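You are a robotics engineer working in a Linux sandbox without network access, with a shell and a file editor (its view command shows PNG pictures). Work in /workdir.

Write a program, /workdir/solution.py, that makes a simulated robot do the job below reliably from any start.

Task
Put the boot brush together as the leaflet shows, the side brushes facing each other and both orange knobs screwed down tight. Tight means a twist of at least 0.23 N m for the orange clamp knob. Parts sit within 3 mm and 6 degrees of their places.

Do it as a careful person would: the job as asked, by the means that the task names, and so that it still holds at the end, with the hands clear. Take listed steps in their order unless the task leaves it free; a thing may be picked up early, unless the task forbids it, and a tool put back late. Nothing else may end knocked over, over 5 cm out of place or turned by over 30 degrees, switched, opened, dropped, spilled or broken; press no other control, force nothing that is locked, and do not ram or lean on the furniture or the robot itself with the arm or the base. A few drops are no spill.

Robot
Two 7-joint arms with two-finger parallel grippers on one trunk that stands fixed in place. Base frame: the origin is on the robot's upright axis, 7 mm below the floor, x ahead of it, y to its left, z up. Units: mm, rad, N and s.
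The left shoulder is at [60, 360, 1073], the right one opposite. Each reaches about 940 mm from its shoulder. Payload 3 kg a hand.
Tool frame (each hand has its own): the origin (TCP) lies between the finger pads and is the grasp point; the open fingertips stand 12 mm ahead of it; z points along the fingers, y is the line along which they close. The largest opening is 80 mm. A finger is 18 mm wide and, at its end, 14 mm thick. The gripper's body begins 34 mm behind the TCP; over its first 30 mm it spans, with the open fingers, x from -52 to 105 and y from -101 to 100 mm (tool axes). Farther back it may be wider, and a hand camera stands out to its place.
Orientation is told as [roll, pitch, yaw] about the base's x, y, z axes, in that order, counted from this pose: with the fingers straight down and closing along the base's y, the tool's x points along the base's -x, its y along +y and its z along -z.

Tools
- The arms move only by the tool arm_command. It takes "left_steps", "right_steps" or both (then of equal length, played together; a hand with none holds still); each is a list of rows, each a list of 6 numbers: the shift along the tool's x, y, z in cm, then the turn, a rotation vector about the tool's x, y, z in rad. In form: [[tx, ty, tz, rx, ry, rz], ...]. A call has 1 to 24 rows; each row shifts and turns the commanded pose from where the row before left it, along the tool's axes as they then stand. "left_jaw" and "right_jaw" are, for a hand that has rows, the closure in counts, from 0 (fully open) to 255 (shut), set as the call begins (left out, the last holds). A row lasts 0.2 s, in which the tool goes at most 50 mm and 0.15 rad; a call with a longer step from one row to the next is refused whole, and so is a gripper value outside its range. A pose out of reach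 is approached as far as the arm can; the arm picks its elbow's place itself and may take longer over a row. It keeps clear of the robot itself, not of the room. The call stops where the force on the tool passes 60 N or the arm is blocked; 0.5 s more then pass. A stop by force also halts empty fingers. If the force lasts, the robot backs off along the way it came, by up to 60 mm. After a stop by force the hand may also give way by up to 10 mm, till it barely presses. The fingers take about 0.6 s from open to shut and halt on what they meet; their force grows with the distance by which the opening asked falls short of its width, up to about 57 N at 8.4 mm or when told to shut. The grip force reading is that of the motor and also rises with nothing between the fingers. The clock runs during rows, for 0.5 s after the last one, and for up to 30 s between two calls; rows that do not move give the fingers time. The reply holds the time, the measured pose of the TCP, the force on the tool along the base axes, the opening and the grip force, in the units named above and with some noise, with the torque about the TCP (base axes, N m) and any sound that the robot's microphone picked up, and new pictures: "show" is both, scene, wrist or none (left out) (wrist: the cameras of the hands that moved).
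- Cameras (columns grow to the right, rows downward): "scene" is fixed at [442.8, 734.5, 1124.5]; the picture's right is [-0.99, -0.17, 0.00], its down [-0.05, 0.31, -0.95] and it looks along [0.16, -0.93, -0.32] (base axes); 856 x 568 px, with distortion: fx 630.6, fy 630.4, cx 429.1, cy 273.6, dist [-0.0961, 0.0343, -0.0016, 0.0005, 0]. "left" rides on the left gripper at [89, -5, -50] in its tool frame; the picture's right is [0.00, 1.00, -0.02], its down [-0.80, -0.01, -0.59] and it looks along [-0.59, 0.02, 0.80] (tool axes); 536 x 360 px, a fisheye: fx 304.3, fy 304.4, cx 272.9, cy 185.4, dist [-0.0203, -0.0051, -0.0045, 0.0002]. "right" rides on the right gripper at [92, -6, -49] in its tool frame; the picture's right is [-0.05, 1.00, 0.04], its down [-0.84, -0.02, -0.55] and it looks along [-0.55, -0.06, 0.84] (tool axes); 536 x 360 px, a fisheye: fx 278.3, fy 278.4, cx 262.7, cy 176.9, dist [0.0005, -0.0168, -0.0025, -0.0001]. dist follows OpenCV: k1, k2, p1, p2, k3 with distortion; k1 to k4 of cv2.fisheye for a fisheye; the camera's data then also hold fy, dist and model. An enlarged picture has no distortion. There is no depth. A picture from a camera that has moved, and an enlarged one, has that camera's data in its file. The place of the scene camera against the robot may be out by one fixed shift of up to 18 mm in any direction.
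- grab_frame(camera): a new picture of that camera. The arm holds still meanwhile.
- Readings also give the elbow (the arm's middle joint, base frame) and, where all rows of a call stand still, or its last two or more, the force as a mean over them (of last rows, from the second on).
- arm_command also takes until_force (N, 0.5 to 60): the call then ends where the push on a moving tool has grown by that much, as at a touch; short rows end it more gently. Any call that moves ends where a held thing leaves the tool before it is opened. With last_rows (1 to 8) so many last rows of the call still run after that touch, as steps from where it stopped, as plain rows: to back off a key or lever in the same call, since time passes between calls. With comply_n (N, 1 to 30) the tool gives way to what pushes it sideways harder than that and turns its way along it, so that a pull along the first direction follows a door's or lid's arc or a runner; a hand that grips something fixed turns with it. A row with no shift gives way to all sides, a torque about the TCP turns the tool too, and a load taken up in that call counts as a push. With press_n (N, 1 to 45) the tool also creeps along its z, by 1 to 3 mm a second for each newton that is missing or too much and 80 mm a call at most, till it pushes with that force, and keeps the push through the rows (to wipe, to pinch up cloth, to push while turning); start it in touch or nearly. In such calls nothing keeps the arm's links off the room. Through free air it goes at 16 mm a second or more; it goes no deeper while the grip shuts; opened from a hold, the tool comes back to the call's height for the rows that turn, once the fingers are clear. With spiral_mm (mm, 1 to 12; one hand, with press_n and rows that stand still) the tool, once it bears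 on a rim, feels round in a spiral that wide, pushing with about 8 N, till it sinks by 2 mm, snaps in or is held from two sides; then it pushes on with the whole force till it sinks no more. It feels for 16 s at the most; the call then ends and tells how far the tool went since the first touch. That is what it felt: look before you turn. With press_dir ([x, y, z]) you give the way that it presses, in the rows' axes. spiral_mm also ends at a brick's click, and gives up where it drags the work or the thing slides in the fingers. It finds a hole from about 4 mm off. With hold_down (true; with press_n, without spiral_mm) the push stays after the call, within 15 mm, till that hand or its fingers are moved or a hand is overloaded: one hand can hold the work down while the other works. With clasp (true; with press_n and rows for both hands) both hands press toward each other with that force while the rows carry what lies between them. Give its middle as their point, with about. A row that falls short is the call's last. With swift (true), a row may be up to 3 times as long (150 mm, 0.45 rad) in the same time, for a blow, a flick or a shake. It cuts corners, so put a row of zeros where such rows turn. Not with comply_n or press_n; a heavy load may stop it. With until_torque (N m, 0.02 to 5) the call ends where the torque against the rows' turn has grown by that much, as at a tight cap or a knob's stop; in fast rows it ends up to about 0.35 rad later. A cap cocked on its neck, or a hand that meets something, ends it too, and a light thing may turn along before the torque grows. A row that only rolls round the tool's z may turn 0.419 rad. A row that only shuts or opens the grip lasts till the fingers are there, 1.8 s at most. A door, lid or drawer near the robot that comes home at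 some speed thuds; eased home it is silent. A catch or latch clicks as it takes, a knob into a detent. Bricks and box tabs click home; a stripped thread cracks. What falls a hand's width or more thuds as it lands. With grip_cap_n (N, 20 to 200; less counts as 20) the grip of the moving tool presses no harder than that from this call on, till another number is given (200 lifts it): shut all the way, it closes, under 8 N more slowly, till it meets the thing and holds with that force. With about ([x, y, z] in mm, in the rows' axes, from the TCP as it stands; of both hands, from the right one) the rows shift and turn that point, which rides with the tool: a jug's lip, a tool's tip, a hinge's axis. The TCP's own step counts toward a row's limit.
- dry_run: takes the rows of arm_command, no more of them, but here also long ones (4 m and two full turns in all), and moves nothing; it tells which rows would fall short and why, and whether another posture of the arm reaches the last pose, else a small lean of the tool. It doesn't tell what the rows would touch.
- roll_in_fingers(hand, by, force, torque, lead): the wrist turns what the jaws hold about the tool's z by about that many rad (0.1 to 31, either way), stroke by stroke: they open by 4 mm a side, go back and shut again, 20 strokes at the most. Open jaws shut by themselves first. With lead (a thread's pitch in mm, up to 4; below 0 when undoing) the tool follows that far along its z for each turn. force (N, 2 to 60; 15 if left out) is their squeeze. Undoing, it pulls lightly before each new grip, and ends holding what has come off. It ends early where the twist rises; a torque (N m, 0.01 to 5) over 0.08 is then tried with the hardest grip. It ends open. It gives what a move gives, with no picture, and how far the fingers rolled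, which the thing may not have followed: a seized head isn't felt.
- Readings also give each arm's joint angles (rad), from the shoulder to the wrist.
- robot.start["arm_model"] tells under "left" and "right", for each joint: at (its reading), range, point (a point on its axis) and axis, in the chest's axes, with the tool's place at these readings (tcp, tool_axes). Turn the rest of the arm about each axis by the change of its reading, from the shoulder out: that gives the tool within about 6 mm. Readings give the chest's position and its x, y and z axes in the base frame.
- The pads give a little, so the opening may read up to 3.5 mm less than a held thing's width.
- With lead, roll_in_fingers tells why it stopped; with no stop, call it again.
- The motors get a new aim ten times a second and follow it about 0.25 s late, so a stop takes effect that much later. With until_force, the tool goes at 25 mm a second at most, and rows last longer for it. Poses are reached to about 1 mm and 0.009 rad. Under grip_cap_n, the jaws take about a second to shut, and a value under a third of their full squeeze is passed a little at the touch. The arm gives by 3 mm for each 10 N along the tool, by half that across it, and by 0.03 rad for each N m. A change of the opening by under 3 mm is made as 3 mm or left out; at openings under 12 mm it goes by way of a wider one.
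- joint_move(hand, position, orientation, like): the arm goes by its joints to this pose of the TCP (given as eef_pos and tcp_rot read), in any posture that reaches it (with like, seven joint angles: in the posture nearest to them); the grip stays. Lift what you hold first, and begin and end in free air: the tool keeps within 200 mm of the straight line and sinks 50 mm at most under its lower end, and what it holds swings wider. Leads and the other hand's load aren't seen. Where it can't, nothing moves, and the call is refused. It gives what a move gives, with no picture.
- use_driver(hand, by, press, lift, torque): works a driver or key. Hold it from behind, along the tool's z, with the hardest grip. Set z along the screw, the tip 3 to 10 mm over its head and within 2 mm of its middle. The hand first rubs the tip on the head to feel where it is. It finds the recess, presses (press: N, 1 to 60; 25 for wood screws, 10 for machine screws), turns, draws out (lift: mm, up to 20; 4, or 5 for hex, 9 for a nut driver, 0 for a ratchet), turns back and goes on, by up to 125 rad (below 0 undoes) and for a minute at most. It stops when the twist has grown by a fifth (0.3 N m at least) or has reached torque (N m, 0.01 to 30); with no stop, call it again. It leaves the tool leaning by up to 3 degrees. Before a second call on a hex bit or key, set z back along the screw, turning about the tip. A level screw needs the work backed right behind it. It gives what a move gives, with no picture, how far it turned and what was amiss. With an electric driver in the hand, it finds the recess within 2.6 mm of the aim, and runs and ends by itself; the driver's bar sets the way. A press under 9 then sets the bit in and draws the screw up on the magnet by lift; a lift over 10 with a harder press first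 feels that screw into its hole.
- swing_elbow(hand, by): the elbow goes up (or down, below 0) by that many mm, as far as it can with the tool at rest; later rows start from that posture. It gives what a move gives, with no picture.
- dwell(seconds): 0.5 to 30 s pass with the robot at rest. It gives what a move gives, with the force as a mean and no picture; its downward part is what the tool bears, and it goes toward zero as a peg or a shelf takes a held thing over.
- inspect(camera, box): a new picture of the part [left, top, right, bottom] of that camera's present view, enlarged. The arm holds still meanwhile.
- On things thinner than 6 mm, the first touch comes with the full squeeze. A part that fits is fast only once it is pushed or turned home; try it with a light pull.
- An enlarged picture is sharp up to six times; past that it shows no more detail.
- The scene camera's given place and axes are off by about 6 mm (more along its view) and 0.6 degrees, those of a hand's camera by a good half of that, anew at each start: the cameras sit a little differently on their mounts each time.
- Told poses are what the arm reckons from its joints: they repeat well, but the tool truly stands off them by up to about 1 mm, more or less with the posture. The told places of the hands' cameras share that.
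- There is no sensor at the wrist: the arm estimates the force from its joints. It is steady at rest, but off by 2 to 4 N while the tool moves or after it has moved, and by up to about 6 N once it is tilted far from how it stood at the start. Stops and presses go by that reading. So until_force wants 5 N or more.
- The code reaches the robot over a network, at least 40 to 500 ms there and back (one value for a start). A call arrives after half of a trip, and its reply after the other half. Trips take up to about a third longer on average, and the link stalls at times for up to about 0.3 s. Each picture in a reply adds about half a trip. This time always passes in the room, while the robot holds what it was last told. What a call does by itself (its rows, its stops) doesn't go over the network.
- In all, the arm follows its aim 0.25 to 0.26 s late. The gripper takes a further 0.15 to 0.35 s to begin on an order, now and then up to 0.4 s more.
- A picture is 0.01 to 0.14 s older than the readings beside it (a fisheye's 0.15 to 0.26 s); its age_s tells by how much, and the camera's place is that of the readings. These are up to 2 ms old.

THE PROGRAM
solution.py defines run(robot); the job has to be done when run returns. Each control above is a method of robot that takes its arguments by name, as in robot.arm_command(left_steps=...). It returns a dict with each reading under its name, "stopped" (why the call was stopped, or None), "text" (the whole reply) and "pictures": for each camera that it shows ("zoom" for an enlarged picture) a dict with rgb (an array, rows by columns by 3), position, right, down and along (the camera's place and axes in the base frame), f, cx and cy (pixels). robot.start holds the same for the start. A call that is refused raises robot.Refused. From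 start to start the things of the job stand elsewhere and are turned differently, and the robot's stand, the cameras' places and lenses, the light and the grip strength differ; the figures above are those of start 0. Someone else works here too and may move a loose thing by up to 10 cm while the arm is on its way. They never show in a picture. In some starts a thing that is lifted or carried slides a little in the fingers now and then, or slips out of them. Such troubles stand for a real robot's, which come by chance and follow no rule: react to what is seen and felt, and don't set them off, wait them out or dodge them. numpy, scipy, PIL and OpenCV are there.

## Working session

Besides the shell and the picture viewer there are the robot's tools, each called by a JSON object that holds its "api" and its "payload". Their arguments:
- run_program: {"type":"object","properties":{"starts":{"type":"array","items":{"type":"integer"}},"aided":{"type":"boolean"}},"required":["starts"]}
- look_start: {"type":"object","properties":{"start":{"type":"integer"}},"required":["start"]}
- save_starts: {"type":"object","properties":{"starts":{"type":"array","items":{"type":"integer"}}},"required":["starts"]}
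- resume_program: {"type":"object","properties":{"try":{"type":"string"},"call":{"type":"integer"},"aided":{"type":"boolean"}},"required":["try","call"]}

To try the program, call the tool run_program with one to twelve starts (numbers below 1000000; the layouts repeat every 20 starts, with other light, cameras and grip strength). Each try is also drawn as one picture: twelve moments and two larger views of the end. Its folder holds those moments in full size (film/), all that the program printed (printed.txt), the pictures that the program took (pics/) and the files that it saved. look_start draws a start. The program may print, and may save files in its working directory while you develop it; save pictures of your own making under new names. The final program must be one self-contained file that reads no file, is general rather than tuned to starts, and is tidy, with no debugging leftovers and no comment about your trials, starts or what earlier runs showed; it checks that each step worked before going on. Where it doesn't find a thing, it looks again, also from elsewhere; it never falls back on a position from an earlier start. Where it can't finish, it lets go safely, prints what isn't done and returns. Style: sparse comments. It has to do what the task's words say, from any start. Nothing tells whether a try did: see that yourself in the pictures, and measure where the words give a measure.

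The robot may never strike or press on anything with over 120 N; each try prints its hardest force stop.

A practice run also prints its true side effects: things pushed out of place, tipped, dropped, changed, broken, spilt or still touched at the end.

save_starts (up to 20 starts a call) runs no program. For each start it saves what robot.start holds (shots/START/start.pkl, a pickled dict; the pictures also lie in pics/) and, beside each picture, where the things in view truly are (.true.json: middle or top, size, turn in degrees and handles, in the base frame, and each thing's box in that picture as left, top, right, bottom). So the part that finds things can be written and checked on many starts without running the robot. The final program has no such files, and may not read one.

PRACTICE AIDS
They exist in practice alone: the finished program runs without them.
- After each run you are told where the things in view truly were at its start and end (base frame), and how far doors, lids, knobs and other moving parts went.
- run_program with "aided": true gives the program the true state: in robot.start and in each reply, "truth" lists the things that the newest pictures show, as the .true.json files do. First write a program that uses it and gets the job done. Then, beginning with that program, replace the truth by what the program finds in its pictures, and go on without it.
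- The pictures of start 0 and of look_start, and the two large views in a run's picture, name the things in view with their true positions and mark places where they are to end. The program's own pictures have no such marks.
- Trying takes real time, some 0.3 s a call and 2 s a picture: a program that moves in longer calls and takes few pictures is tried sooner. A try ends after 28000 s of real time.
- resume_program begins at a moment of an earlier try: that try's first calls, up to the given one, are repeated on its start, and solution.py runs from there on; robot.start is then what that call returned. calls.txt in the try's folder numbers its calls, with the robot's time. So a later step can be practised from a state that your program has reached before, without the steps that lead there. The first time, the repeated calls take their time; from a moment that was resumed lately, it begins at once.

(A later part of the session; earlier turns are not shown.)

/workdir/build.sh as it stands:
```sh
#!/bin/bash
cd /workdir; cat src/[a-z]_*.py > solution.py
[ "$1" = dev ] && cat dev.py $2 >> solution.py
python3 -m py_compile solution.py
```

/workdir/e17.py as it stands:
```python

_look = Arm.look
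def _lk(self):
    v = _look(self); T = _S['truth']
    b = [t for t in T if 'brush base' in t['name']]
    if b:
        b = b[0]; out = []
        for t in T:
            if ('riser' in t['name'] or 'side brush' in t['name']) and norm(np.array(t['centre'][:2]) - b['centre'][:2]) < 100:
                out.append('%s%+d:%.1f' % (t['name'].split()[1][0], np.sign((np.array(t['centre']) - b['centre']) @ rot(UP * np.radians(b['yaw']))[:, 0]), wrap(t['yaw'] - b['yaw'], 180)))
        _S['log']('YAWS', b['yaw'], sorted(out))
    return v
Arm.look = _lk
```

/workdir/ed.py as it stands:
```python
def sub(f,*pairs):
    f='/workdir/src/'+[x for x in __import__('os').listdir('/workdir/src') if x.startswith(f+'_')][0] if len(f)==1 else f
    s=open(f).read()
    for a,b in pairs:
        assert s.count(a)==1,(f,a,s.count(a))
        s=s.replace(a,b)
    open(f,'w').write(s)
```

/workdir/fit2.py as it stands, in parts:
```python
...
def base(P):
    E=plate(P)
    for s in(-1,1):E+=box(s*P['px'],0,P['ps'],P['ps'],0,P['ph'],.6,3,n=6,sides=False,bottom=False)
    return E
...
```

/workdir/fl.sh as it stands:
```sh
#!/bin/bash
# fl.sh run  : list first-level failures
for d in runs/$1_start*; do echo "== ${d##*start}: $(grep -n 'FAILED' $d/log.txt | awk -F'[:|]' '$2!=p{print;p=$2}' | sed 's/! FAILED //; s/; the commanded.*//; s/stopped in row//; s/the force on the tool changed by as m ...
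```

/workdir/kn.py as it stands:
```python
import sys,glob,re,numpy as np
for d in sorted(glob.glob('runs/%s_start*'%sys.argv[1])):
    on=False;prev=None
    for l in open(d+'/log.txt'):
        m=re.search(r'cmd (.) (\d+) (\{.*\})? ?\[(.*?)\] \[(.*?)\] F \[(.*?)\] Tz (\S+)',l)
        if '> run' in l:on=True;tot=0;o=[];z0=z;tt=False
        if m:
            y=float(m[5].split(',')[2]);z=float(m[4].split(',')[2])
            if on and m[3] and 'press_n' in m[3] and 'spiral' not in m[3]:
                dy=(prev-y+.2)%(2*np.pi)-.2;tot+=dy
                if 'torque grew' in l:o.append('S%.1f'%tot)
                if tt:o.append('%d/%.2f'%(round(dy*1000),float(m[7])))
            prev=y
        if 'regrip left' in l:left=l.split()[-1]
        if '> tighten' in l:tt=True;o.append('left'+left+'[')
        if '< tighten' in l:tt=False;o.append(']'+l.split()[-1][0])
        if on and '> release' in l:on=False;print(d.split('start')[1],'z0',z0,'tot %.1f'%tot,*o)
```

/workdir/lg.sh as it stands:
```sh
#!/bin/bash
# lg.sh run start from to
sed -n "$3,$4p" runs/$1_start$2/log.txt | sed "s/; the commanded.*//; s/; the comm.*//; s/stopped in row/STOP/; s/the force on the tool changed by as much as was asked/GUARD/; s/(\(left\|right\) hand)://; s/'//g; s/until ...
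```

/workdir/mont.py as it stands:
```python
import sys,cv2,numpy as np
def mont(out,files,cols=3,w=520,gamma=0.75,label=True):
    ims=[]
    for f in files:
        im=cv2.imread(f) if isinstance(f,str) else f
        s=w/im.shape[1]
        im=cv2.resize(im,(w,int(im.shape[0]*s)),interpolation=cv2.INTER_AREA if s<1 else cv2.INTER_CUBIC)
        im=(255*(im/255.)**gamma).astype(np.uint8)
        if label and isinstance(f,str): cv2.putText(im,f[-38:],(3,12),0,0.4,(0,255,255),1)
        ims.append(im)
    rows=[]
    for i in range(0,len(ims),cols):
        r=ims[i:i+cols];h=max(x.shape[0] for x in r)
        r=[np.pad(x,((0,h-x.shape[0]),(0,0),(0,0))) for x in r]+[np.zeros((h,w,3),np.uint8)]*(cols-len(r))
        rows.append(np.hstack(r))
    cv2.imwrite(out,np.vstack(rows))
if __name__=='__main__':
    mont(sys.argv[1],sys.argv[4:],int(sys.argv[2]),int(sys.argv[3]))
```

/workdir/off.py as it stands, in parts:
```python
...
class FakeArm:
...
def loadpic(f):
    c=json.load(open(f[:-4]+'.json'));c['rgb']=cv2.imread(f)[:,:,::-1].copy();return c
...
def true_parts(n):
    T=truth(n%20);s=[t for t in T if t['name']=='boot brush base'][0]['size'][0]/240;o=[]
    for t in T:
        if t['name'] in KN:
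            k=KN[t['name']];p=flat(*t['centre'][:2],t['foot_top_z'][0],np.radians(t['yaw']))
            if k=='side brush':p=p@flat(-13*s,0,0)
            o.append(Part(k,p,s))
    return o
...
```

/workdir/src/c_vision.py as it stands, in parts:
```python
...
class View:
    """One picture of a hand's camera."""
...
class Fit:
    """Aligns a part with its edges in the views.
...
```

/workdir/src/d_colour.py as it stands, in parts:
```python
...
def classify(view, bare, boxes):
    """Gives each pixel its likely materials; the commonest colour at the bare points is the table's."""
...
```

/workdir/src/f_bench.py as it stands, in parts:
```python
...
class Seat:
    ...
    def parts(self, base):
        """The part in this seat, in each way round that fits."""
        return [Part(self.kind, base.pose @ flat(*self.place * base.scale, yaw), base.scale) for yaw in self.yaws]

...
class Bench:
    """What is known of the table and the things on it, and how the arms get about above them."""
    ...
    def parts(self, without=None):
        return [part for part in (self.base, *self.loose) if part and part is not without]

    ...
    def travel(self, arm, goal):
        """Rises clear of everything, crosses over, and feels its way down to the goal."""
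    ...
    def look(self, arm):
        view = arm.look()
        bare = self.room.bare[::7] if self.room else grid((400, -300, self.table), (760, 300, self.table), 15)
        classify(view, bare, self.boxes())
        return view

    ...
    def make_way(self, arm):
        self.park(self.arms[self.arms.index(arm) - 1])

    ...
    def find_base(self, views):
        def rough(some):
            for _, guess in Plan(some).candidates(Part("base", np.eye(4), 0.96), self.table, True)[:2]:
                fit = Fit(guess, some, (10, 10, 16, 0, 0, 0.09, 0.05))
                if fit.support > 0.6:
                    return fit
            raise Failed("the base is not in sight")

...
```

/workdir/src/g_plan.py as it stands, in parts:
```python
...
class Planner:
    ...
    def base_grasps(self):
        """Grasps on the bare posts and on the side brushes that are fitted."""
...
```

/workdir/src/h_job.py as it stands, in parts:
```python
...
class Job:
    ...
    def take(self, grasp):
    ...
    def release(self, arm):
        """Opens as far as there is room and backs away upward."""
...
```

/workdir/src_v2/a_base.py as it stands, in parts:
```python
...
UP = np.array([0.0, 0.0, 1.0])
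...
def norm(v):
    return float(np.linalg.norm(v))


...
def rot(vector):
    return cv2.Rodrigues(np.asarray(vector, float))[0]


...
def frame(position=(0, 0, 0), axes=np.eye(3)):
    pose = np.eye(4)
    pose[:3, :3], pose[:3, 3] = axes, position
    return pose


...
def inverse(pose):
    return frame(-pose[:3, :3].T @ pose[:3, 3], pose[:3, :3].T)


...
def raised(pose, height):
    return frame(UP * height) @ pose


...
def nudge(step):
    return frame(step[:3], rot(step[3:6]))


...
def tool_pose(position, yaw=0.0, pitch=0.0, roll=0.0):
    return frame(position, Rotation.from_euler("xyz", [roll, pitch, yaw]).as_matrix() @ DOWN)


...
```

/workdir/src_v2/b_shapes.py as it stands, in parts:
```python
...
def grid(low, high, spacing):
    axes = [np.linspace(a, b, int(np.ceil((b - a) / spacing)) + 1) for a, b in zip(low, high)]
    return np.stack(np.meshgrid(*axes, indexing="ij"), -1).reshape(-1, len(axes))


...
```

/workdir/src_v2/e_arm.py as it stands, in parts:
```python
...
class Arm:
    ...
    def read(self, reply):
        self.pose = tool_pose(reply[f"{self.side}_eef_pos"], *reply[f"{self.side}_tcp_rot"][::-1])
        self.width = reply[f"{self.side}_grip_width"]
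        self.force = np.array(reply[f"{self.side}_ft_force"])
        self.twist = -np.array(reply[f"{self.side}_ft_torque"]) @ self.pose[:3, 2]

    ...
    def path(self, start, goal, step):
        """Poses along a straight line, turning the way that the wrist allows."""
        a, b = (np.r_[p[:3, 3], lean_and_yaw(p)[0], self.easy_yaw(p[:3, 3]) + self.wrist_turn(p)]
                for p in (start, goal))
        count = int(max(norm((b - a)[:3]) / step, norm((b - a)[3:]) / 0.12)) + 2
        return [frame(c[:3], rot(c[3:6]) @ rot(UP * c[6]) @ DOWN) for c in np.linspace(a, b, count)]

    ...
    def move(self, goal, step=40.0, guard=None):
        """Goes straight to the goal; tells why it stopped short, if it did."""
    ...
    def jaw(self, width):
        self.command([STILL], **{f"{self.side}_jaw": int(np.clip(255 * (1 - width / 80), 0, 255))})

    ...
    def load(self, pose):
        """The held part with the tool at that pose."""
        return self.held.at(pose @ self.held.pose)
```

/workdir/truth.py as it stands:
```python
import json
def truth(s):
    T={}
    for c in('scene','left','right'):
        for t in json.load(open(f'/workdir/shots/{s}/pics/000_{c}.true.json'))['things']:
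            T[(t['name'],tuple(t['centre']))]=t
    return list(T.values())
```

```bash
cd /workdir; grep -n "YAWS" runs/051_start420/log.txt | tail -14 | cut -c1-150; python3 kn.py 051; grep -n "fit#" runs/051_start413/log.txt | head -12 | cut -c1-190; grep -n "FAILED" runs/051_start413/log.txt
```

```text
656:336|663 YAWS -8.0 ['r+1:0.0', 'r-1:0.0', 's-1:0.0']
658:338|668 YAWS -8.0 ['r+1:0.0', 'r-1:0.0', 's-1:0.0']
674:345|692 YAWS -8.0 ['r+1:0.0', 'r-1:0.0', 's-1:0.0']
689:354|710 YAWS -8.0 ['r+1:0.0', 'r-1:0.0', 's+1:0.0', 's-1:0.0']
728:382|752 YAWS -8.0 ['r+1:0.0', 'r-1:0.0', 's+1:0.0', 's-1:0.0']
730:384|756 YAWS -8.0 ['r+1:0.0', 'r-1:0.0', 's+1:0.0', 's-1:0.0']
743:389|768 YAWS -8.0 ['r+1:0.0', 'r-1:0.0', 's+1:0.0', 's-1:0.0']
758:398|783 YAWS -8.0 ['r+1:0.0', 'r-1:0.0', 's+1:0.0', 's-1:0.0']
851:470|923 YAWS -8.0 ['r+1:0.0', 'r-1:-4.0', 's+1:0.0', 's-1:-5.0']
853:472|926 YAWS -8.0 ['r+1:0.0', 'r-1:-4.0', 's+1:0.0', 's-1:-5.0']
866:477|939 YAWS -8.0 ['r+1:0.0', 'r-1:-4.0', 's+1:0.0', 's-1:-5.0']
882:487|959 YAWS -8.0 ['r+1:0.0', 'r-1:-4.0', 's+1:0.0', 's-1:-5.0']
974:558|1099 YAWS -8.0 ['r+1:-4.0', 'r-1:-4.0', 's+1:-4.0', 's-1:-5.0']
976:560|1102 YAWS -8.0 ['r+1:-4.0', 'r-1:-4.0', 's+1:-4.0', 's-1:-5.0']
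413 z0 860.7 tot 31.6 S31.4 left-0.1[ 2/-0.06 79/0.58 96/0.81 10/0.29 ]T
413 z0 853.4 tot 31.6 S26.2 left0.9[ 2/0.02 94/0.04 103/0.14 104/0.06 95/0.04 0/0.02 ]F S31.3 left-0.2[ 2/-0.15 89/0.54 98/0.36 96/0.47 14/0.11 ]T
416 z0 840.3 tot 39.0 S38.2 left-0.4[ -2/0.37 96/0.51 97/0.42 103/0.41 97/0.55 97/0.45 100/0.46 99/0.41 86/0.95 5/0.74 ]T
416 z0 840.3 tot 39.7 S39.2 left-0.9[ 1/-0.14 91/0.11 93/0.13 103/0.24 101/0.31 97/0.34 8/0.16 ]T
420 z0 851.2 tot 32.9 S32.4 left-0.8[ 0/0.04 95/0.24 94/0.29 104/0.32 97/0.42 74/1.02 28/0.20 ]T
420 z0 853.6 tot 32.9 S32.6 left-0.5[ 0/0.00 85/0.48 105/0.44 92/0.62 9/0.30 ]T
22:19|22   fit#0 rough base sup 0.85 n 939 d [1.5 1.8 5.3 0.  0.  3.1] [685.5   9.8 741.4] y55.6 t0.0 ERR [-5.5  0.8 -4.6] -0.4 tilt 0
23:19|22   fit#1 rough base sup 0.45 n 926 d [-3.4 10.6 23.7  0.   0.   2.9] [676.6  -5.4 760.4] y55.4 t0.0 ERR [-14.4 -14.4  13.7] -0.6 tilt 0
43:35|44   fit#2 rough base sup 0.83 n 936 d [1.7 1.9 5.4 0.  0.  3.1] [685.7   9.9 741.5] y55.6 t0.0 ERR [-5.3  0.9 -4.5] -0.4 tilt 0
44:35|44   fit#3 rough base sup 0.77 n 911 d [ 2.1 19.3 21.3  0.   0.   3. ] [686.1   7.3 757.6] y55.5 t0.0 ERR [-4.9 -1.7 11.3] -0.5 tilt 0
59:49|80   fit#4 measure_base base sup 0.87 n 224 d [-0.4 -1.6  2.2 -0.3  0.3  0.2] [687.9   6.2 756.4] y55.7 t0.4 ERR [-2.8 -2.5 10.2] -0.3 tilt 0
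60:49|80   fit#5 measure_base base sup 0.99 n 258 d [-0.1  0.2  0.  -0.3 -0.3 -0.1] [688.7   8.1 754.2] y55.3 t0.4 ERR [-2.5 -0.7  8. ] -0.7 tilt 0
61:49|80   fit#6 measure_base base sup 0.93 n 188 d [-0.3  0.3 -0.1 -0.2 -0.3  0. ] [688.6   8.3 754.1] y55.5 t0.4 ERR [-2.7 -0.6  8. ] -0.5 tilt 0
62:49|80   fit#7 measure_base base sup 0.63 n 236 d [ 0.2  0.1 -0.5  0.1 -0.3 -0. ] [689.    8.3 753.7] y55.4 t0.3 ERR [-2.2 -0.8  7.5] -0.6 tilt 0
63:49|80   fit#8 measure_base base sup 0.86 n 221 d [ 0.4  2.2  1.9 -0.2 -0.3  0.2] [689.2  10.2 756.1] y55.7 t0.4 ERR [-2.1  1.4  9.9] -0.3 tilt 0
64:49|80   fit#9 measure_base base sup 0.86 n 262 d [ 0.  -0.1 -0.   0.3  0.2 -0. ] [688.5   8.2 754.2] y55.4 t0.3 ERR [-2.4 -1.   8. ] -0.6 tilt 0
65:49|80   fit#10 measure_base base sup 0.89 n 190 d [-0.5 -0.   1.1  0.2 -0.5  0. ] [688.5   8.3 755.3] y55.5 t0.5 ERR [-2.9 -0.9  9.1] -0.5 tilt 0
66:49|80   fit#11 measure_base base sup 0.69 n 213 d [ 1.5 -6.6 -4.7 -0.  -0.1 -0.4] [690.2   1.5 749.5] y55.0 t0.1 ERR [-0.9 -7.5  3.3] -1.0 tilt 0
24:19|22 ! FAILED survey the base is not in sight
```

```bash
cd /workdir && cat src/c_vision.py; cat off.py
```

```text
# ---------------------------------------------------------------- measuring by edges

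# The mix of red, green and blue that falls from a material to its surroundings.
EDGE_CONTRAST = {"green": (-1.4, 0.8, -0.1), "black": (0.2, -1.35, 1.05), "hole": (0.4, 0.4, 0.2),
                 "wood": (1.0, -0.6, -0.4), "orange": (0.8, -0.9, 0.0)}


class View:
    """One picture of a hand's camera."""

    def __init__(self, picture, arm):
        self.lens, self.arm, self.width = picture, arm, arm.width
        self.rgb = np.asarray(picture["rgb"], np.float32)
        self.smooth = cv2.GaussianBlur(self.rgb, (0, 0), 0.6)
        u, _, v = np.linalg.svd(np.array([picture[k] for k in ("right", "down", "along")]).T)
        self.told = frame(picture["position"], u @ v)
        self.materials = None

    @property
    def camera(self):
        return self.told @ self.arm.camera_error

    @property
    def tool(self):
        return self.told @ inverse(self.arm.mount)

    @property
    def fingers(self):
        return hand_boxes(self.tool, self.width)[:7]

    def bend(self, angle):
        return angle * np.polyval([*self.lens["dist"][::-1], 1], angle ** 2)

    def pixels(self, points):
        """Fisheye projection of points in the camera's frame."""
        lens = self.lens
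        radius = np.hypot(points[..., 0], points[..., 1]) + 1e-9
        gain = self.bend(np.minimum(np.arctan2(radius, points[..., 2]), 1.4)) / radius
        return points[..., :2] * gain[..., None] * [lens["f"], lens["fy"]] + [lens["cx"], lens["cy"]]

    def project(self, points):
        return self.pixels(apply(inverse(self.camera), points))

    def rays(self):
        """The direction in which each pixel looks."""
        lens, angles = self.lens, np.linspace(0, 1.4, 100)
        rows, columns = np.indices(self.rgb.shape[:2])
        offset = np.dstack([(columns - lens["cx"]) / lens["f"], (rows - lens["cy"]) / lens["fy"]])
        angle = np.interp(np.linalg.norm(offset, axis=2, keepdims=True), self.bend(angles), angles)
        return np.dstack([unit(offset) * np.sin(angle), np.cos(angle)]) @ self.camera[:3, :3].T

    def covers(self, pixels):
        size = np.array(self.rgb.shape[1::-1])
        inside = ((pixels > 3) & (pixels < size - 4)).all(-1)
        return inside & (np.linalg.norm(pixels - size / 2, axis=-1) < self.lens["f"])

    def shows(self, points, boxes=()):
        inside = self.covers(self.project(points))
        inside[inside] = ~screened(self.camera[:3, 3], points[inside], [*self.fingers, *boxes], 1.5)
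        return inside


def sample(image, pixels):
    pixels = np.asarray(pixels, np.float32)
    return cv2.remap(image, pixels[..., 0], pixels[..., 1], cv2.INTER_LINEAR, borderMode=cv2.BORDER_REPLICATE)


class Outline:
    """A part's expected outline in a view, with the edge strength across it at each sample."""

    def __init__(self, part, view, reach, others):
        self.view = view
        eye = apply(inverse(part.pose), view.camera[:3, 3]) / part.scale
        found = []
        for solid in SHAPES[part.kind]:
            if solid.material not in EDGE_CONTRAST:
                continue
            point, along, first, second = solid.edges.transpose(1, 0, 2)
            sight = unit(eye - point)
            outward = unit(np.cross(along, sight))
            outward *= np.sign((outward * (first if solid.hollow else first + second)).sum(1))[:, None]
            point = point + outward * solid.bevel
            own = [(np.eye(4), s.low - s.fuzz, s.high + s.fuzz) for s in part.solids[1:]]
            facing = (sight * second).sum(1)
            keep = facing > 0.2 if solid.hollow else facing * (sight * first).sum(1) < 0
            keep &= ~screened(eye, point, own, 0)
            alike = [(np.eye(4), s.low, s.high) for s in part.solids if s is not solid and s.material == solid.material]
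            keep &= ~screened(eye, point - 40 * sight, alike, 0.3)
            contrast = np.tile(EDGE_CONTRAST[solid.material], (len(point), 1))
            found.append(np.stack([point, along, outward, contrast], 1)[keep])
        found = np.concatenate(found)
        found = found[view.shows(apply(part.pose, found[:, 0] * part.scale), others)]
        self.points, along, outward, contrast = found.transpose(1, 0, 2)
        if not len(found):
            return
        self.pixels, ahead, outside = (view.project(apply(part.pose, self.points * part.scale + 0.1 * d))
                                       for d in (0, along, outward))
        tangent = unit(ahead - self.pixels)
        normal = tangent[:, ::-1] * [1, -1]
        gain = ((outside - self.pixels) * normal).sum(1) * 10
        self.normal = normal * np.sign(gain)[:, None]
        self.tolerance = np.maximum(1.2, 0.7 * np.abs(gain))
        span = np.ceil(reach * np.median(np.abs(gain))) + 3
        self.offsets = np.arange(-span, span + 0.1, 0.5)
        line = self.pixels[:, None] + self.offsets[:, None] * self.normal[:, None]
        colours = np.mean([sample(view.smooth, line + k * tangent[:, None]) for k in (-2, -1, 0, 1, 2)], axis=0)
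        level = ndimage.uniform_filter1d(colours.mean(2), 17, axis=1) + 25
        slope = -2 * ndimage.gaussian_filter1d((colours * contrast[:, None]).sum(2), 1.2, axis=1, order=1)
        self.strength = slope / level
        self.slope = slope

    def displacement(self, pose, scale, camera):
        pixels = self.view.pixels(apply(inverse(camera) @ pose, self.points * scale))
        return ((pixels - self.pixels) * self.normal).sum(1)

    def votes(self, displacements, blur):
        merit = np.tanh(np.maximum(self.strength, 0) / 0.06)
        merit = ndimage.gaussian_filter1d(merit * (self.slope >= ndimage.maximum_filter1d(self.slope, 5, axis=1)),
                                          2 * blur, axis=1, mode="constant")
        index = np.clip(np.rint((displacements - self.offsets[0]) * 2), 0, len(self.offsets) - 1).astype(int)
        return merit[np.arange(len(merit)), index].sum(-1)

    def lock(self):
        """Takes the strongest edge near each sample as its counterpart."""
        index = np.clip((self.slope * np.exp(-(self.offsets / 3) ** 2 / 2)).argmax(1), 2, len(self.offsets) - 3)
        rows = np.arange(len(index))
        index += np.argmax([self.slope[rows, index + k] for k in (-1, 0, 1)], axis=0) - 1
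        a, b, c = (self.slope[rows, index + k] for k in (-1, 0, 1))
        self.seen = self.offsets[index] + np.clip(0.25 * (a - c) / np.minimum(a - 2 * b + c, -1e-9), -0.5, 0.5)
        self.weight = np.clip((self.strength[rows, index] - 0.012) / 0.025, 0, 1) * (b >= np.maximum(a, c))

    def misfit(self, pose, scale, camera):
        return (self.displacement(pose, scale, camera) - self.seen) * self.weight

    def agreement(self, pose, scale, camera):
        return (np.abs(self.displacement(pose, scale, camera) - self.seen) < self.tolerance) & (self.weight > 0.3)


def robust(misfit):
    return np.sign(misfit) * np.sqrt(np.log1p((misfit / 0.5) ** 2))


class Fit:
    """Aligns a part with its edges in the views.

    spread gives how far it may shift along and turn about the given axes, and grow.
    """

    def __init__(self, part, views, spread, others=(), axes=np.eye(3)):
        self.part, self.views, self.others, self.axes = part, views, others, axes
        self.basis = np.diag([*spread, 0][:7])[np.nonzero(spread)]
        self.support, self.visible, self.outlines = 0.0, 0, []
        radius = norm(part.high - part.low) / 2
        reach = max(spread[:3]) + max(spread[3:]) * radius
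        for share in (1.0, 0.3):
            if self.trace(reach * share):
                self.search(share)
        for _ in range(2):
            if not self.trace(0.5):
                return
            self.polish()
        agree = np.concatenate([o.agreement(self.part.pose, self.part.scale, o.view.camera) for o in self.outlines])
        self.support, self.visible = agree.mean(), len(agree)

    def moved(self, x):
        pivot, step = frame(self.part.centre, self.axes), x @ self.basis
        return pivot @ nudge(step) @ inverse(pivot) @ self.part.pose, self.part.scale + step[6]

    def trace(self, reach):
        outlines = [Outline(self.part, view, reach, self.others) for view in self.views]
        self.outlines = [o for o in outlines if len(o.points) > 5]
        return self.outlines

    def search(self, share):
        size = len(self.basis)
        rates = [np.array([o.displacement(*self.moved(x * 0.01), o.view.camera) * 100 for x in np.eye(size)])
                 for o in self.outlines]
        random, best = np.random.default_rng(0), np.zeros((1, size))
        for width, blur in ((1.0, 2.0), (0.3, 1.2), (0.1, 0.8)):
            trials = np.repeat(best, 2400 // len(best), axis=0)
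            trials = np.r_[best, trials + random.uniform(-1, 1, trials.shape) * width * share]
            votes = sum(o.votes(trials @ rate, blur) for o, rate in zip(self.outlines, rates))
            best = trials[np.argsort(-votes * (1 - 0.03 * (trials ** 2).sum(1)))[:20]]
        self.part = self.part.at(*self.moved(best[0]))

    def polish(self):
        def residuals(x):
            pose, scale = self.moved(x)
            return np.concatenate([robust(o.misfit(pose, scale, o.view.camera)) for o in self.outlines] + [2 * x])

        for outline in self.outlines:
            outline.lock()
        best = least_squares(residuals, np.zeros(len(self.basis)), max_nfev=12).x
        self.part = self.part.at(*self.moved(best))


def refit(part, views, near, far, others=(), axes=np.eye(3)):
    """The fit close to the expected pose and averaged with it, unless one farther off is clearly better."""
    near, far = (Fit(part, views, spread, others, axes) for spread in (near, far))
    if far.support * min(1, far.visible / max(1, near.visible)) > near.support + 0.15:
        return far
    change = step_of(inverse(part.pose) @ near.part.pose)
    doubt = min(0.8 / (len(views) + 0.8), 0.7 / (norm(change[:3]) + 1e-9))
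    near.part = part.at(part.pose @ nudge(change * (1 - doubt)))
    return near


def best_fit(part, views, spread, others):
    return max((Fit(p, views, spread, others) for p in part.lookalikes()), key=lambda fit: fit.support)


def calibrate(base, outlines, views, rim=None):
    """Solves for the base's place and scale together with the errors of the cameras' mounts."""
    arms = list(dict.fromkeys(view.arm for view in views))
    spread = np.r_[20, 20, 20, 0.1, 0.05, np.tile([3, 3, 4, 0.006, 0.006, 0.006], len(arms))]

    def adopt(x):
        x = x * spread
        for i, arm in enumerate(arms):
            arm.camera_error = nudge(x[5 + 6 * i:])
        return base.pose @ flat(*x[:4]), base.scale + x[4]

    def residuals(x, loss):
        pose, scale = adopt(x)
        touch = [] if rim is None else [10 * (pose[2, 3] + RIM * scale - rim)]
        return np.concatenate([loss(o.misfit(pose, scale, o.view.camera)) for o in outlines] + [x, touch])

    x = least_squares(residuals, np.zeros(len(spread)), args=(np.positive,), max_nfev=10).x
    for _ in range(3):
        x = least_squares(residuals, x, args=(robust,), max_nfev=15).x
        solved = Part("base", *adopt(x))
        outlines = [o for o in (Outline(solved, view, 0.5, ()) for view in views) if len(o.points) > 20]
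        for outline in outlines:
            outline.lock()
    return solved


import glob,json,re,os,time
for f in sorted(glob.glob('/workdir/src/[a-z]_*.py')): exec(compile(open(f).read(),f,'exec'))
from mont import mont
from truth import truth
np.set_printoptions(suppress=True,linewidth=200,legacy="1.25")
class FakeArm:
    def __init__(s,side): s.side=side;s.width=80;s.camera_error=np.eye(4);s.mount=None
def loadpic(f):
    c=json.load(open(f[:-4]+'.json'));c['rgb']=cv2.imread(f)[:,:,::-1].copy();return c
def load_run(d):
    import pickle
    n=int(re.search(r'start(\d+)',d).group(1))
    st=pickle.load(open(f'/workdir/shots/{n}/start.pkl','rb'))
    arms={k:FakeArm(k) for k in('left','right')};V=[]
    for f in sorted(glob.glob(d+'/pics/*t.png')):
        a=arms[f[:-4].split('_')[-1]];v=View(loadpic(f),a);v.name=f
        if a.mount is None:a.mount=inverse(tool_pose(st[a.side+'_eef_pos'],*st[a.side+'_tcp_rot'][::-1]))@v.told
        V.append(v)
    return n,arms,V
KN={'boot brush base':'base','flat tread brush':'tread brush','black riser':'riser','dark side brush':'side brush','orange clamp knob':'knob'}
def true_parts(n):
    T=truth(n%20);s=[t for t in T if t['name']=='boot brush base'][0]['size'][0]/240;o=[]
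    for t in T:
        if t['name'] in KN:
            k=KN[t['name']];p=flat(*t['centre'][:2],t['foot_top_z'][0],np.radians(t['yaw']))
            if k=='side brush':p=p@flat(-13*s,0,0)
            o.append(Part(k,p,s))
    return o
def draw(view,parts,others=(),z=2):
    im=cv2.resize(view.rgb.astype(np.uint8)[:,:,::-1],None,fx=z,fy=z,interpolation=cv2.INTER_CUBIC)
    for p in parts:
        o=Outline(p,view,.5,others)
        if not len(o.points):continue
        o.lock();ag=o.agreement(p.pose,p.scale,view.camera)
        for u,a in zip(o.pixels,ag):cv2.circle(im,tuple(np.rint((u+.5)*z-.5).astype(int)),z-0,(0,255,255) if a else (0,0,255),-1)
    return im
import pickle,functools
@functools.lru_cache(None)
def fits_of(d):return pickle.load(open(d+'/fits.pkl','rb'))
def views_of(d,f):
    V=[]
    for call,side,w,E,M in f['views']:
        a=FakeArm(side);a.width,a.camera_error,a.mount=w,E,M
        V.append(View(loadpic(picmap(d)[call]),a))
    return V
def showfits(items,out='tmp/a.png',cols=3,w=620,k=-1):
    ims=[]
    for d,i in items:
        f=fits_of(d)[i];im=draw(views_of(d,f)[k],[part_of(f)],f['others'])
        cv2.putText(im,'%s #%d %.2f'%(d[-8:],i,f['support']),(5,25),0,.9,(255,255,0),2);ims.append(im)
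    mont(out,ims,cols,w)
@functools.lru_cache(None)
def picmap(d):
    C=[int(l.split()[0]) for l in open(d+'/calls.txt') if 'grab_frame' in l]
    P=sorted((f for f in glob.glob(d+'/pics/*.png') if '/000_' not in f),key=lambda f:int(os.path.basename(f).split('_')[0]))
    return dict(zip(C[len(C)-len(P):],P))

def part_of(f):return Part(f['kind'],f['pose'],f['scale'],[Solid(m,h-l,l[2],(l+h)[:2]/2,fuzz=3) for m,l,h in f.get('riders',())])
```

```bash
cd /workdir && cp e17.py e18.py && cat >> e18.py <<'E'
_step = Job.step
def _st(self, kind):
    if kind != 'knob': return _step(self, kind)
    bench = self.bench
    grasp = self.planner.base_grasps()[0]; arm = grasp.arm
    bench.make_way(arm); arm.jaw(grasp.opening); bench.travel(arm, raised(grasp.pose, 60)); self.take(grasp)
    arm.held = None; arm.jaw(0)
    post = min((s.parts(bench.base)[0].pose[:3, 3] for s in bench.seats if s.kind == 'knob'), key=lambda p: norm(p - grasp.pose[:3, 3]))
    for a in (-4, -7, -9.3, -11.6, -14, -16.3, 0, 3.3, 6.6, 10, 12.3):
        arm.move(frame(post, rot(UP * np.radians(a))) @ frame(-post) @ grasp.pose, guard=40); arm.look()
    arm.jaw(80); self.release(arm); raise RuntimeError('done')
Job.step = _st
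E
./build.sh dev e18.py
```

```text
(no output)
```

{"api": "run_program", "payload": {"starts": [408,404,447], "aided": true}}

```text
start 408: the program ran to its end; ended at 498 s after 267 calls; force stops 0; side effects: none; picture: runs/052_start408/film.png
truly, at the start (base frame, mm): boot brush base middle [655.0, -3.0, 793.0], turned -88.0 degrees; flat tread brush middle [575.0, 203.0, 764.0], turned 63.0 degrees; black riser middle [450.0, 132.0, 765.0], turned -165.0 degrees; dark side brush middle [729.0, 304.0, 760.0], turned 55.0 degrees; flat tread brush middle [509.0, -247.0, 764.0], turned -118.0 degrees; black riser middle [651.0, -221.0, 765.0], turned 2.0 degrees; dark side brush middle [479.0, 2.0, 760.0], turned -89.0 degrees; orange clamp knob middle [621.0, 300.0, 752.0], turned 79.0 degrees; orange clamp knob middle [439.0, -160.0, 752.0], turned -80.0 degrees; silver stud middle [521.0, 348.0, 766.0], turned -75.0 degrees; red heel stud middle [510.0, 391.0, 769.0], turned -75.0 degrees; long stud block middle [504.0, 413.0, 753.0], turned -75.0 degrees; silver stud middle [498.0, 435.0, 766.0], turned -75.0 degrees; silver stud middle [486.0, 478.0, 766.0], turned -75.0 degrees; boot brush leaflet middle [893.0, -36.0, 877.0], turned -96.0 degrees
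truly, at the end (base frame, mm): boot brush base middle [643.0, -4.0, 793.0], turned -80.0 degrees; flat tread brush middle [676.0, 1.0, 776.0], turned -80.0 degrees; black riser middle [659.0, -98.0, 777.0], turned 100.0 degrees; dark side brush middle [656.0, -85.0, 814.0], turned 104.0 degrees; flat tread brush middle [611.0, -9.0, 776.0], turned -80.0 degrees; black riser middle [628.0, 89.0, 777.0], turned 101.0 degrees; dark side brush middle [630.0, 77.0, 814.0], turned -81.0 degrees; orange clamp knob middle [621.0, 300.0, 752.0], turned 79.0 degrees; orange clamp knob middle [439.0, -160.0, 752.0], turned -80.0 degrees; boot brush leaflet middle [893.0, -36.0, 877.0], turned -96.0 degrees; red heel stud middle [510.0, 391.0, 769.0], turned -75.0 degrees; silver stud middle [521.0, 348.0, 766.0], turned -75.0 degrees; long stud block middle [504.0, 413.0, 753.0], turned -75.0 degrees
truly, parts that move: light switch rocker turns from -7 (shut) to 7 (open) degrees: 7 at the start, 7 to 7 on the way, 7 at the end
2 the side brush is not where it was;               ^^^^^^^^^^^^^^^^^^^^^^^^^^
RuntimeError: done

start 404: the program ran to its end; ended at 495 s after 280 calls; force stops 0; side effects: none; picture: runs/052_start404/film.png
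truly, at the start (base frame, mm): boot brush base middle [711.0, -88.0, 781.0], turned 87.0 degrees; flat tread brush middle [701.0, 166.0, 753.0], turned -33.0 degrees; black riser middle [528.0, 183.0, 754.0], turned -125.0 degrees; dark side brush middle [507.0, 87.0, 749.0], turned -174.0 degrees; flat tread brush middle [746.0, -281.0, 753.0], turned -138.0 degrees; black riser middle [611.0, -311.0, 754.0], turned 122.0 degrees; dark side brush middle [552.0, -201.0, 749.0], turned 118.0 degrees; orange clamp knob middle [561.0, 253.0, 742.0], turned 48.0 degrees; orange clamp knob middle [470.0, -236.0, 742.0], turned -144.0 degrees; silver stud middle [632.0, 367.0, 756.0], turned -59.0 degrees
truly, at the end (base frame, mm): boot brush base middle [705.0, -86.0, 781.0], turned 90.0 degrees; flat tread brush middle [673.0, -86.0, 764.0], turned -90.0 degrees; black riser middle [705.0, -175.0, 766.0], turned 90.0 degrees; dark side brush middle [704.0, -163.0, 801.0], turned 94.0 degrees; flat tread brush middle [735.0, -85.0, 764.0], turned -90.0 degrees; black riser middle [704.0, 3.0, 766.0], turned 89.0 degrees; dark side brush middle [705.0, -8.0, 801.0], turned -90.0 degrees; orange clamp knob middle [561.0, 253.0, 742.0], turned 48.0 degrees; orange clamp knob middle [470.0, -236.0, 742.0], turned -144.0 degrees; boot brush leaflet middle [947.0, -103.0, 873.0], turned -93.0 degrees; silver stud middle [563.0, 483.0, 756.0], turned -59.0 degrees; silver stud middle [586.0, 445.0, 756.0], turned -59.0 degrees; red heel stud middle [609.0, 406.0, 759.0], turned -59.0 degrees; long stud block middle [598.0, 425.0, 743.0], turned -59.0 degrees; silver stud middle [632.0, 367.0, 756.0], turned -59.0 degrees; short stud block middle [514.0, 623.0, 743.0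], turned -90.0 degrees
2 the right arm fell short of its goal;               ^^^^^^^^^^^^^^^^^^^^^^^^^^
RuntimeError: done

start 447: the program ran to its end; ended at 403 s after 215 calls; force stops 0; side effects: none; picture: runs/052_start447/film.png
truly, at the start (base frame, mm): boot brush base middle [676.0, -72.0, 789.0], turned 81.0 degrees; flat tread brush middle [496.0, 64.0, 762.0], turned -94.0 degrees; black riser middle [419.0, 0.0, 763.0], turned 25.0 degrees; dark side brush middle [520.0, -230.0, 758.0], turned -176.0 degrees; flat tread brush middle [657.0, 178.0, 762.0], turned 88.0 degrees; black riser middle [462.0, -104.0, 763.0], turned -64.0 degrees; dark side brush middle [428.0, -271.0, 758.0], turned 153.0 degrees; orange clamp knob middle [544.0, 193.0, 751.0], turned -165.0 degrees; orange clamp knob middle [646.0, -224.0, 751.0], turned 167.0 degrees; silver stud middle [509.0, 243.0, 765.0], turned -51.0 degrees; red heel stud middle [480.0, 278.0, 768.0], turned -51.0 degrees; silver stud middle [452.0, 313.0, 765.0], turned -51.0 degrees; long stud block middle [466.0, 295.0, 752.0], turned -51.0 degrees; silver stud middle [424.0, 348.0, 765.0], turned -51.0 degrees
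truly, at the end (base frame, mm): boot brush base middle [664.0, -72.0, 789.0], turned 89.0 degrees; flat tread brush middle [695.0, -72.0, 773.0], turned -91.0 degrees; black riser middle [663.0, -160.0, 774.0], turned 91.0 degrees; dark side brush middle [662.0, -148.0, 809.0], turned 93.0 degrees; flat tread brush middle [633.0, -71.0, 773.0], turned 89.0 degrees; black riser middle [665.0, 17.0, 774.0], turned -89.0 degrees; dark side brush middle [665.0, 5.0, 809.0], turned -91.0 degrees; orange clamp knob middle [544.0, 193.0, 751.0], turned -165.0 degrees; orange clamp knob middle [646.0, -224.0, 751.0], turned 167.0 degrees; silver stud middle [424.0, 348.0, 765.0], turned -51.0 degrees; silver stud middle [452.0, 313.0, 765.0], turned -51.0 degrees; boot brush leaflet middle [929.0, -43.0, 871.0], turned -81.0 degrees; red heel stud middle [480.0, 278.0, 768.0], turned -51.0 degrees; long stud block middle [466.0, 295.0, 752.0], turned -51.0 degrees; silver stud middle [509.0, 243.0, 765.0], turned -51.0 degrees
1               ^^^^^^^^^^^^^^^^^^^^^^^^^^
RuntimeError: done
```

```bash
cd /workdir && for s in 408 404 447; do echo == $s; grep "YAWS" runs/052_start$s/log.txt | tail -11 | cut -d' ' -f3- | tr -d "'" | tr '\n' ';'; echo; done; ./fl.sh 052; n=$(grep -n FAILED runs/052_start404/log.txt | head -1 | cut -d: -f1); ./lg.sh 052 404 $((n-8)) $((n+1)) 200
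```

```text
== 408
-88.0 [r+1:1.0, r-1:2.0, s+1:-4.0, s-1:0.0];-89.0 [r+1:1.0, r-1:2.0, s+1:-4.0, s-1:0.0];-92.0 [r+1:1.0, r-1:2.0, s+1:-4.0, s-1:0.0];-95.0 [r+1:1.0, r-1:2.0, s+1:-4.0, s-1:1.0];-97.0 [r+1:0.0, r-1:2.0, s+1:-5.0, s-1:0.0];-100.0 [r+1:1.0, r-1:2.0, s+1:-4.0, s-1:1.0];-94.0 [r+1:1.0, r-1:2.0, s+1:5.0, s-1:1.0];-90.0 [r+1:1.0, r-1:2.0, s+1:4.0, s-1:0.0];-86.0 [r+1:0.0, r-1:1.0, s+1:4.0, s-1:0.0];-83.0 [r+1:0.0, r-1:1.0, s+1:4.0, s-1:0.0];-80.0 [r+1:0.0, r-1:1.0, s+1:4.0, s-1:-1.0];
== 404
86.0 [r+1:-1.0, r-1:0.0, s+1:-1.0, s-1:-4.0];86.0 [r+1:-1.0, r-1:0.0, s+1:-1.0, s-1:-5.0];85.0 [r+1:-1.0, r-1:0.0, s+1:0.0, s-1:-5.0];80.0 [r+1:-1.0, r-1:0.0, s+1:0.0, s-1:-4.0];78.0 [r+1:-1.0, r-1:0.0, s+1:0.0, s-1:-4.0];77.0 [r+1:-1.0, r-1:0.0, s+1:0.0, s-1:-4.0];78.0 [r+1:0.0, r-1:1.0, s+1:0.0, s-1:5.0];81.0 [r+1:0.0, r-1:0.0, s+1:0.0, s-1:5.0];85.0 [r+1:-1.0, r-1:0.0, s+1:0.0, s-1:5.0];88.0 [r+1:-1.0, r-1:0.0, s+1:0.0, s-1:5.0];90.0 [r+1:-1.0, r-1:0.0, s+1:0.0, s-1:4.0];
== 447
81.0 [r+1:2.0, r-1:-1.0, s+1:1.0, s-1:-3.0];79.0 [r+1:2.0, r-1:-1.0, s+1:0.0, s-1:-4.0];77.0 [r+1:2.0, r-1:-2.0, s+1:0.0, s-1:-4.0];75.0 [r+1:1.0, r-1:-2.0, s+1:0.0, s-1:-5.0];72.0 [r+1:2.0, r-1:-2.0, s+1:0.0, s-1:-4.0];70.0 [r+1:1.0, r-1:-2.0, s+1:0.0, s-1:-5.0];77.0 [r+1:1.0, r-1:2.0, s+1:0.0, s-1:4.0];80.0 [r+1:1.0, r-1:2.0, s+1:0.0, s-1:4.0];83.0 [r+1:2.0, r-1:2.0, s+1:0.0, s-1:5.0];87.0 [r+1:2.0, r-1:2.0, s+1:0.0, s-1:4.0];89.0 [r+1:2.0, r-1:2.0, s+1:0.0, s-1:4.0];
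== 404: 449:224|432 step the right arm fell short of its goal;
== 408: 353:161|317 approach the side brush is not where it was;
== 447: 
217|427 YAWS 81.0 [r+1:-1.0 r-1:0.0 s+1:0.0 s-1:-4.0]
218|428 cmd r 2 {force: 40} [675.6 -151.9 806.4] [-0.004 0.002 -0.321] F [-9.6 1.5 7.2] Tz 1.08 w 53.7 
219|428 YAWS 80.0 [r+1:-1.0 r-1:0.0 s+1:0.0 s-1:-4.0]
220|430 cmd r 4 {force: 40} [674.1 -157.9 806.2] [-0.004 -0.002 -0.106] F [4.5 10.8 0.3] Tz -0.98 w 52.8 
221|430 YAWS 81.0 [r+1:-1.0 r-1:-1.0 s+1:-1.0 s-1:4.0]
222|431 cmd r 2 {force: 40} [672.7 -163.8 806.4] [0.002 0.0 -0.033] F [0.6 8.4 -1.4] Tz -0.37 w 52.6 
223|431 YAWS 84.0 [r+1:-1.0 r-1:0.0 s+1:0.0 s-1:4.0]
224|432 cmd r 2 {force: 40} [672.6 -166.7 806.7] [0.002 0.002 0.003] F [3.5 7.4 1.8] Tz -1.49 w 52.6 
224|432 ! FAILED step the right arm fell short of its goal
224|432 > let_go
```

```bash
cd /workdir; cat > t39.py <<'E'
from off import *
import sys
from multiprocessing import Pool
st=pickle.load(open('/workdir/shots/0/start.pkl','rb'))
def mount(side):
    a=FakeArm(side);p=st['pictures'][side]
    return inverse(tool_pose(st[side+'_eef_pos'],*st[side+'_tcp_rot'][::-1]))@View(p,a).told
def one(d):
    n=int(d.split('start')[1]);arms={k:FakeArm(k) for k in('right','left')}
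    for k,a in arms.items():a.mount=mount(k)
    P=sorted((f for f in glob.glob(d+'/pics/*.png') if '/000_' not in f),key=lambda f:int(os.path.basename(f).split('_')[0]))[2:10]
    V=[View(loadpic(f),arms[f[:-4].split('_')[-1]]) for f in P]
    for v in V:classify(v,grid((400,-300,740.),(760,300,740.),15),[])
    b=Bench.__new__(Bench);b.arms=list(arms.values());b.table=740.
    sup=[];fi=Fit.__init__
    def finit(s,*a,**k):fi(s,*a,**k);sup.append('%d:%.2f'%(len(s.views),s.support))
    Fit.__init__=finit
    try:b.find_base(V)
    except Failed as e:return '%s FAIL %s'%(d[5:],' '.join(sup))
    finally:Fit.__init__=fi
    t=[p for p in true_parts(n) if p.kind=='base'][0]
    return '%s %s err %s s %.3f post %.2f'%(d[5:],' '.join(sup),np.round(b.base.pose[:3,3]-t.pose[:3,3]),b.base.scale-t.scale,Fit(b.base,V,(.5,.5,0,0,0,0)).support)
if __name__=='__main__':
    D=[d for r in sys.argv[1:] for d in sorted(glob.glob('runs/%s*'%r))]
    with Pool(4) as p:
        for r in p.imap(one,D):print(r)
E
nproc; time python3 t39.py 037 040 044 049 050 035 2>&1 | sed 's/_start/ /; s/  */ /g'
```

```text
2
037 300 4:0.82 4:0.84 err [-0. -2. 3.] s 0.002 post 0.84
037 301 4:0.82 4:0.92 err [-4. -3. 1.] s 0.005 post 0.88
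037 302 4:0.86 4:0.80 err [-1. 2. 2.] s 0.003 post 0.84
040 303 4:0.89 4:0.81 err [-3. -1. 4.] s 0.002 post 0.88
040 304 4:0.87 4:0.84 err [-1. 0. 5.] s 0.002 post 0.86
040 305 4:0.89 4:0.90 err [-4. 1. 1.] s 0.000 post 0.90
040 306 4:0.82 4:0.78 err [ 2. -2. -1.] s 0.002 post 0.83
040 307 4:0.82 4:0.79 err [ 3. -3. -1.] s 0.002 post 0.87
040 308 4:0.89 4:0.88 err [-7. 2. -0.] s 0.002 post 0.91
040 309 4:0.80 4:0.84 err [-2. -4. 1.] s -0.001 post 0.85
040 310 4:0.82 4:0.86 err [ 1. -2. -0.] s 0.001 post 0.86
040 311 4:0.80 4:0.91 err [-3. 0. 2.] s 0.000 post 0.85
040 312 4:0.79 4:0.85 err [-1. -0. -3.] s 0.005 post 0.83
040 313 4:0.85 4:0.84 err [-2. -2. 4.] s -0.001 post 0.87
040 314 4:0.82 4:0.94 err [-5. -2. 3.] s 0.003 post 0.90
044 312 4:0.80 4:0.84 err [-3. -0. -4.] s 0.005 post 0.84
044 313 4:0.86 4:0.84 err [-3. -2. -3.] s 0.001 post 0.86
044 315 4:0.86 4:0.74 err [-4. 1. 4.] s -0.000 post 0.81
044 316 4:0.89 4:0.82 err [-2. 0. -1.] s 0.004 post 0.86
044 317 4:0.82 4:0.83 err [-6. 1. 3.] s 0.001 post 0.84
044 318 4:0.81 4:0.79 err [-1. -4. 0.] s -0.002 post 0.82
044 319 4:0.88 4:0.97 err [-2. 0. 1.] s 0.003 post 0.93
044 320 4:0.75 4:0.90 err [-2. -0. -4.] s 0.003 post 0.82
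049 400 4:0.84 4:0.85 err [ 2. -3. 3.] s 0.000 post 0.86
049 401 4:0.82 4:0.90 err [-4. 0. 1.] s 0.003 post 0.87
049 402 4:0.84 4:0.91 err [-3. -2. 4.] s 0.001 post 0.87
049 403 4:0.94 4:0.82 err [0. 0. 1.] s -0.000 post 0.89
049 404 4:0.88 4:0.81 err [ 4. 1. -1.] s 0.003 post 0.87
049 405 4:0.88 4:0.89 err [-5. 0. 2.] s 0.001 post 0.89
049 406 4:0.83 4:0.75 err [-2. 1. -2.] s 0.001 post 0.81
049 407 4:0.86 4:0.84 err [-1. 1. -1.] s 0.003 post 0.90
049 408 4:0.89 4:0.93 err [-6. 0. 2.] s 0.002 post 0.91
049 409 4:0.86 4:0.81 err [-1. -1. 6.] s -0.000 post 0.84
049 410 4:0.76 4:0.86 err [ 2. -1. 2.] s 0.004 post 0.85
049 411 4:0.84 4:0.85 err [-4. -2. 6.] s 0.001 post 0.88
050 412 4:0.85 4:0.90 err [ 1. -0. 3.] s -0.001 post 0.91
050 413 FAIL 4:0.84 4:0.47
050 414 4:0.86 4:0.80 err [-9. 1. 2.] s 0.006 post 0.86
050 415 4:0.82 4:0.75 err [-2. -1. 3.] s 0.003 post 0.80
050 416 4:0.90 4:0.81 err [-2. -1. -3.] s 0.006 post 0.86
050 417 4:0.94 4:0.78 err [-3. 1. 2.] s 0.001 post 0.85
050 418 4:0.83 4:0.80 err [-1. 2. 2.] s 0.000 post 0.82
050 419 4:0.80 4:0.89 err [-4. 2. 6.] s 0.001 post 0.88
050 420 4:0.81 4:0.81 err [0. 0. 2.] s 0.002 post 0.85
050 435 4:0.86 4:0.80 err [-3. -2. 1.] s 0.003 post 0.83
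050 447 4:0.92 4:0.83 err [1. 0. 4.] s 0.003 post 0.88
050 453 4:0.79 4:0.88 err [-2. -1. 1.] s -0.001 post 0.86
035 203 4:0.93 4:0.86 err [-4. -1. 4.] s -0.002 post 0.90
035 204 4:0.87 4:0.84 err [-1. 2. -0.] s 0.001 post 0.86
035 207 4:0.95 4:0.84 err [-4. 1. 6.] s 0.000 post 0.90
035 208 4:0.95 4:0.86 err [ 2. -1. 3.] s 0.002 post 0.93
035 210 4:0.83 4:0.89 err [-2. -1. 5.] s 0.001 post 0.87
035 211 4:0.84 4:0.89 err [2. 2. 2.] s -0.001 post 0.87
035 212 4:0.84 4:0.94 err [ 2. -1. -2.] s 0.001 post 0.89
035 213 4:0.91 4:0.86 err [ 1. -2. 1.] s -0.000 post 0.88
035 214 4:0.83 4:0.89 err [-3. -3. -3.] s 0.005 post 0.88
035 216 4:0.92 4:0.87 err [-5. -1. 4.] s 0.005 post 0.89
real	2m38.142s
user	5m9.339s
sys	0m1.601s
```

```bash
cd /workdir && python3 - <<'E'
s=open('t39.py').read()
s=s.replace("    for v in V:classify","""    X=float(os.environ.get('X',0));r=np.random.default_rng(n);E={k:nudge(r.normal(size=6)*[2.5,2.5,3.5,.005,.005,.005]*X) for k in arms}
    for v in V:v.told=v.told@E[v.arm.side]
    for v in V:classify""").replace("Pool(4)","Pool(2)")
open('t39.py','w').write(s)
E
X=1.5 python3 t39.py 049 050 2>&1 | sed 's/_start/ /; s/  */ /g' | awk '/FAIL/ || $NF<0.78'
python3 - <<'E'
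from ed import sub
sub('f',("""                fit = Fit(guess, some, (10, 10, 16, 0, 0, 0.09, 0.05))
                if fit.support > 0.6:
                    return fit
""","""                for _ in range(3):
                    fit = Fit(guess, some, (10, 10, 16, 0, 0, 0.09, 0.05))
                    guess = fit.part
                    if fit.support > 0.6:
                        return fit
"""))
E
echo NEW; python3 t39.py 050_start413;  X=1.5 python3 t39.py 049 050 2>&1 | sed 's/_start/ /; s/  */ /g' | awk '/FAIL/ || $NF<0.78 || NF>13'
```

```text
049 400 FAIL 4:0.80 4:0.59
049 403 FAIL 4:0.94 4:0.60 4:0.18
049 410 FAIL 4:0.52
050 413 FAIL 4:0.81 4:0.44
050 417 FAIL 4:0.59
050 453 FAIL 4:0.83 4:0.55
NEW
050_start413 4:0.84 4:0.47 4:0.79 err [-2. -0. -1.] s 0.001 post 0.83
049 400 FAIL 4:0.80 4:0.59 4:0.59 4:0.59
049 403 FAIL 4:0.94 4:0.60 4:0.59 4:0.59 4:0.18 4:0.18 4:0.17
049 410 FAIL 4:0.52 4:0.53 4:0.49
050 417 4:0.59 4:0.59 4:0.60 4:0.77 err [-4. -2. 2.] s 0.001 post 0.85
050 453 FAIL 4:0.83 4:0.55 4:0.55 4:0.54
```

```bash
cd /workdir && python3 - <<'E'
from ed import sub
sub('f',("""                for _ in range(3):
                    fit = Fit(guess, some, (10, 10, 16, 0, 0, 0.09, 0.05))
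                    guess = fit.part
                    if fit.support > 0.6:
                        return fit
""","""                fit = Fit(Fit(guess, some, spread).part, some, spread)
                if fit.support > 0.4:
                    return fit
"""),("""        def rough(some):
""","""        def rough(some):
            spread = (10, 10, 16, 0, 0, 0.09, 0.05)
"""))
E
python3 t39.py 050 040 2>&1 | sed 's/_start/ /; s/  */ /g' | awk '/FAIL/ || $NF<0.8 || / 413 /';  echo PERTURBED; X=1.5 python3 t39.py 049 050 2>&1 | sed 's/_start/ /; s/  */ /g' | awk '/FAIL/ || $NF<0.8 || /:0.[45]/'
```

```text
050 413 4:0.84 4:0.83 4:0.47 4:0.79 err [-2. -0. -1.] s 0.001 post 0.83
PERTURBED
049 400 4:0.80 4:0.80 4:0.59 4:0.59 err [-2. -3. 2.] s 0.000 post 0.88
049 403 4:0.94 4:0.94 4:0.60 4:0.59 err [ 1. -0. 2.] s -0.000 post 0.89
049 410 4:0.52 4:0.53 4:0.86 4:0.86 err [ 1. -0. 2.] s 0.004 post 0.85
050 413 4:0.81 4:0.81 4:0.44 4:0.75 err [-2. 2. -0.] s 0.000 post 0.82
050 417 4:0.59 4:0.59 4:0.77 4:0.77 err [-4. -2. 2.] s 0.001 post 0.85
050 453 4:0.83 4:0.83 4:0.55 4:0.55 err [-11. -8. 0.] s -0.002 post 0.71
```

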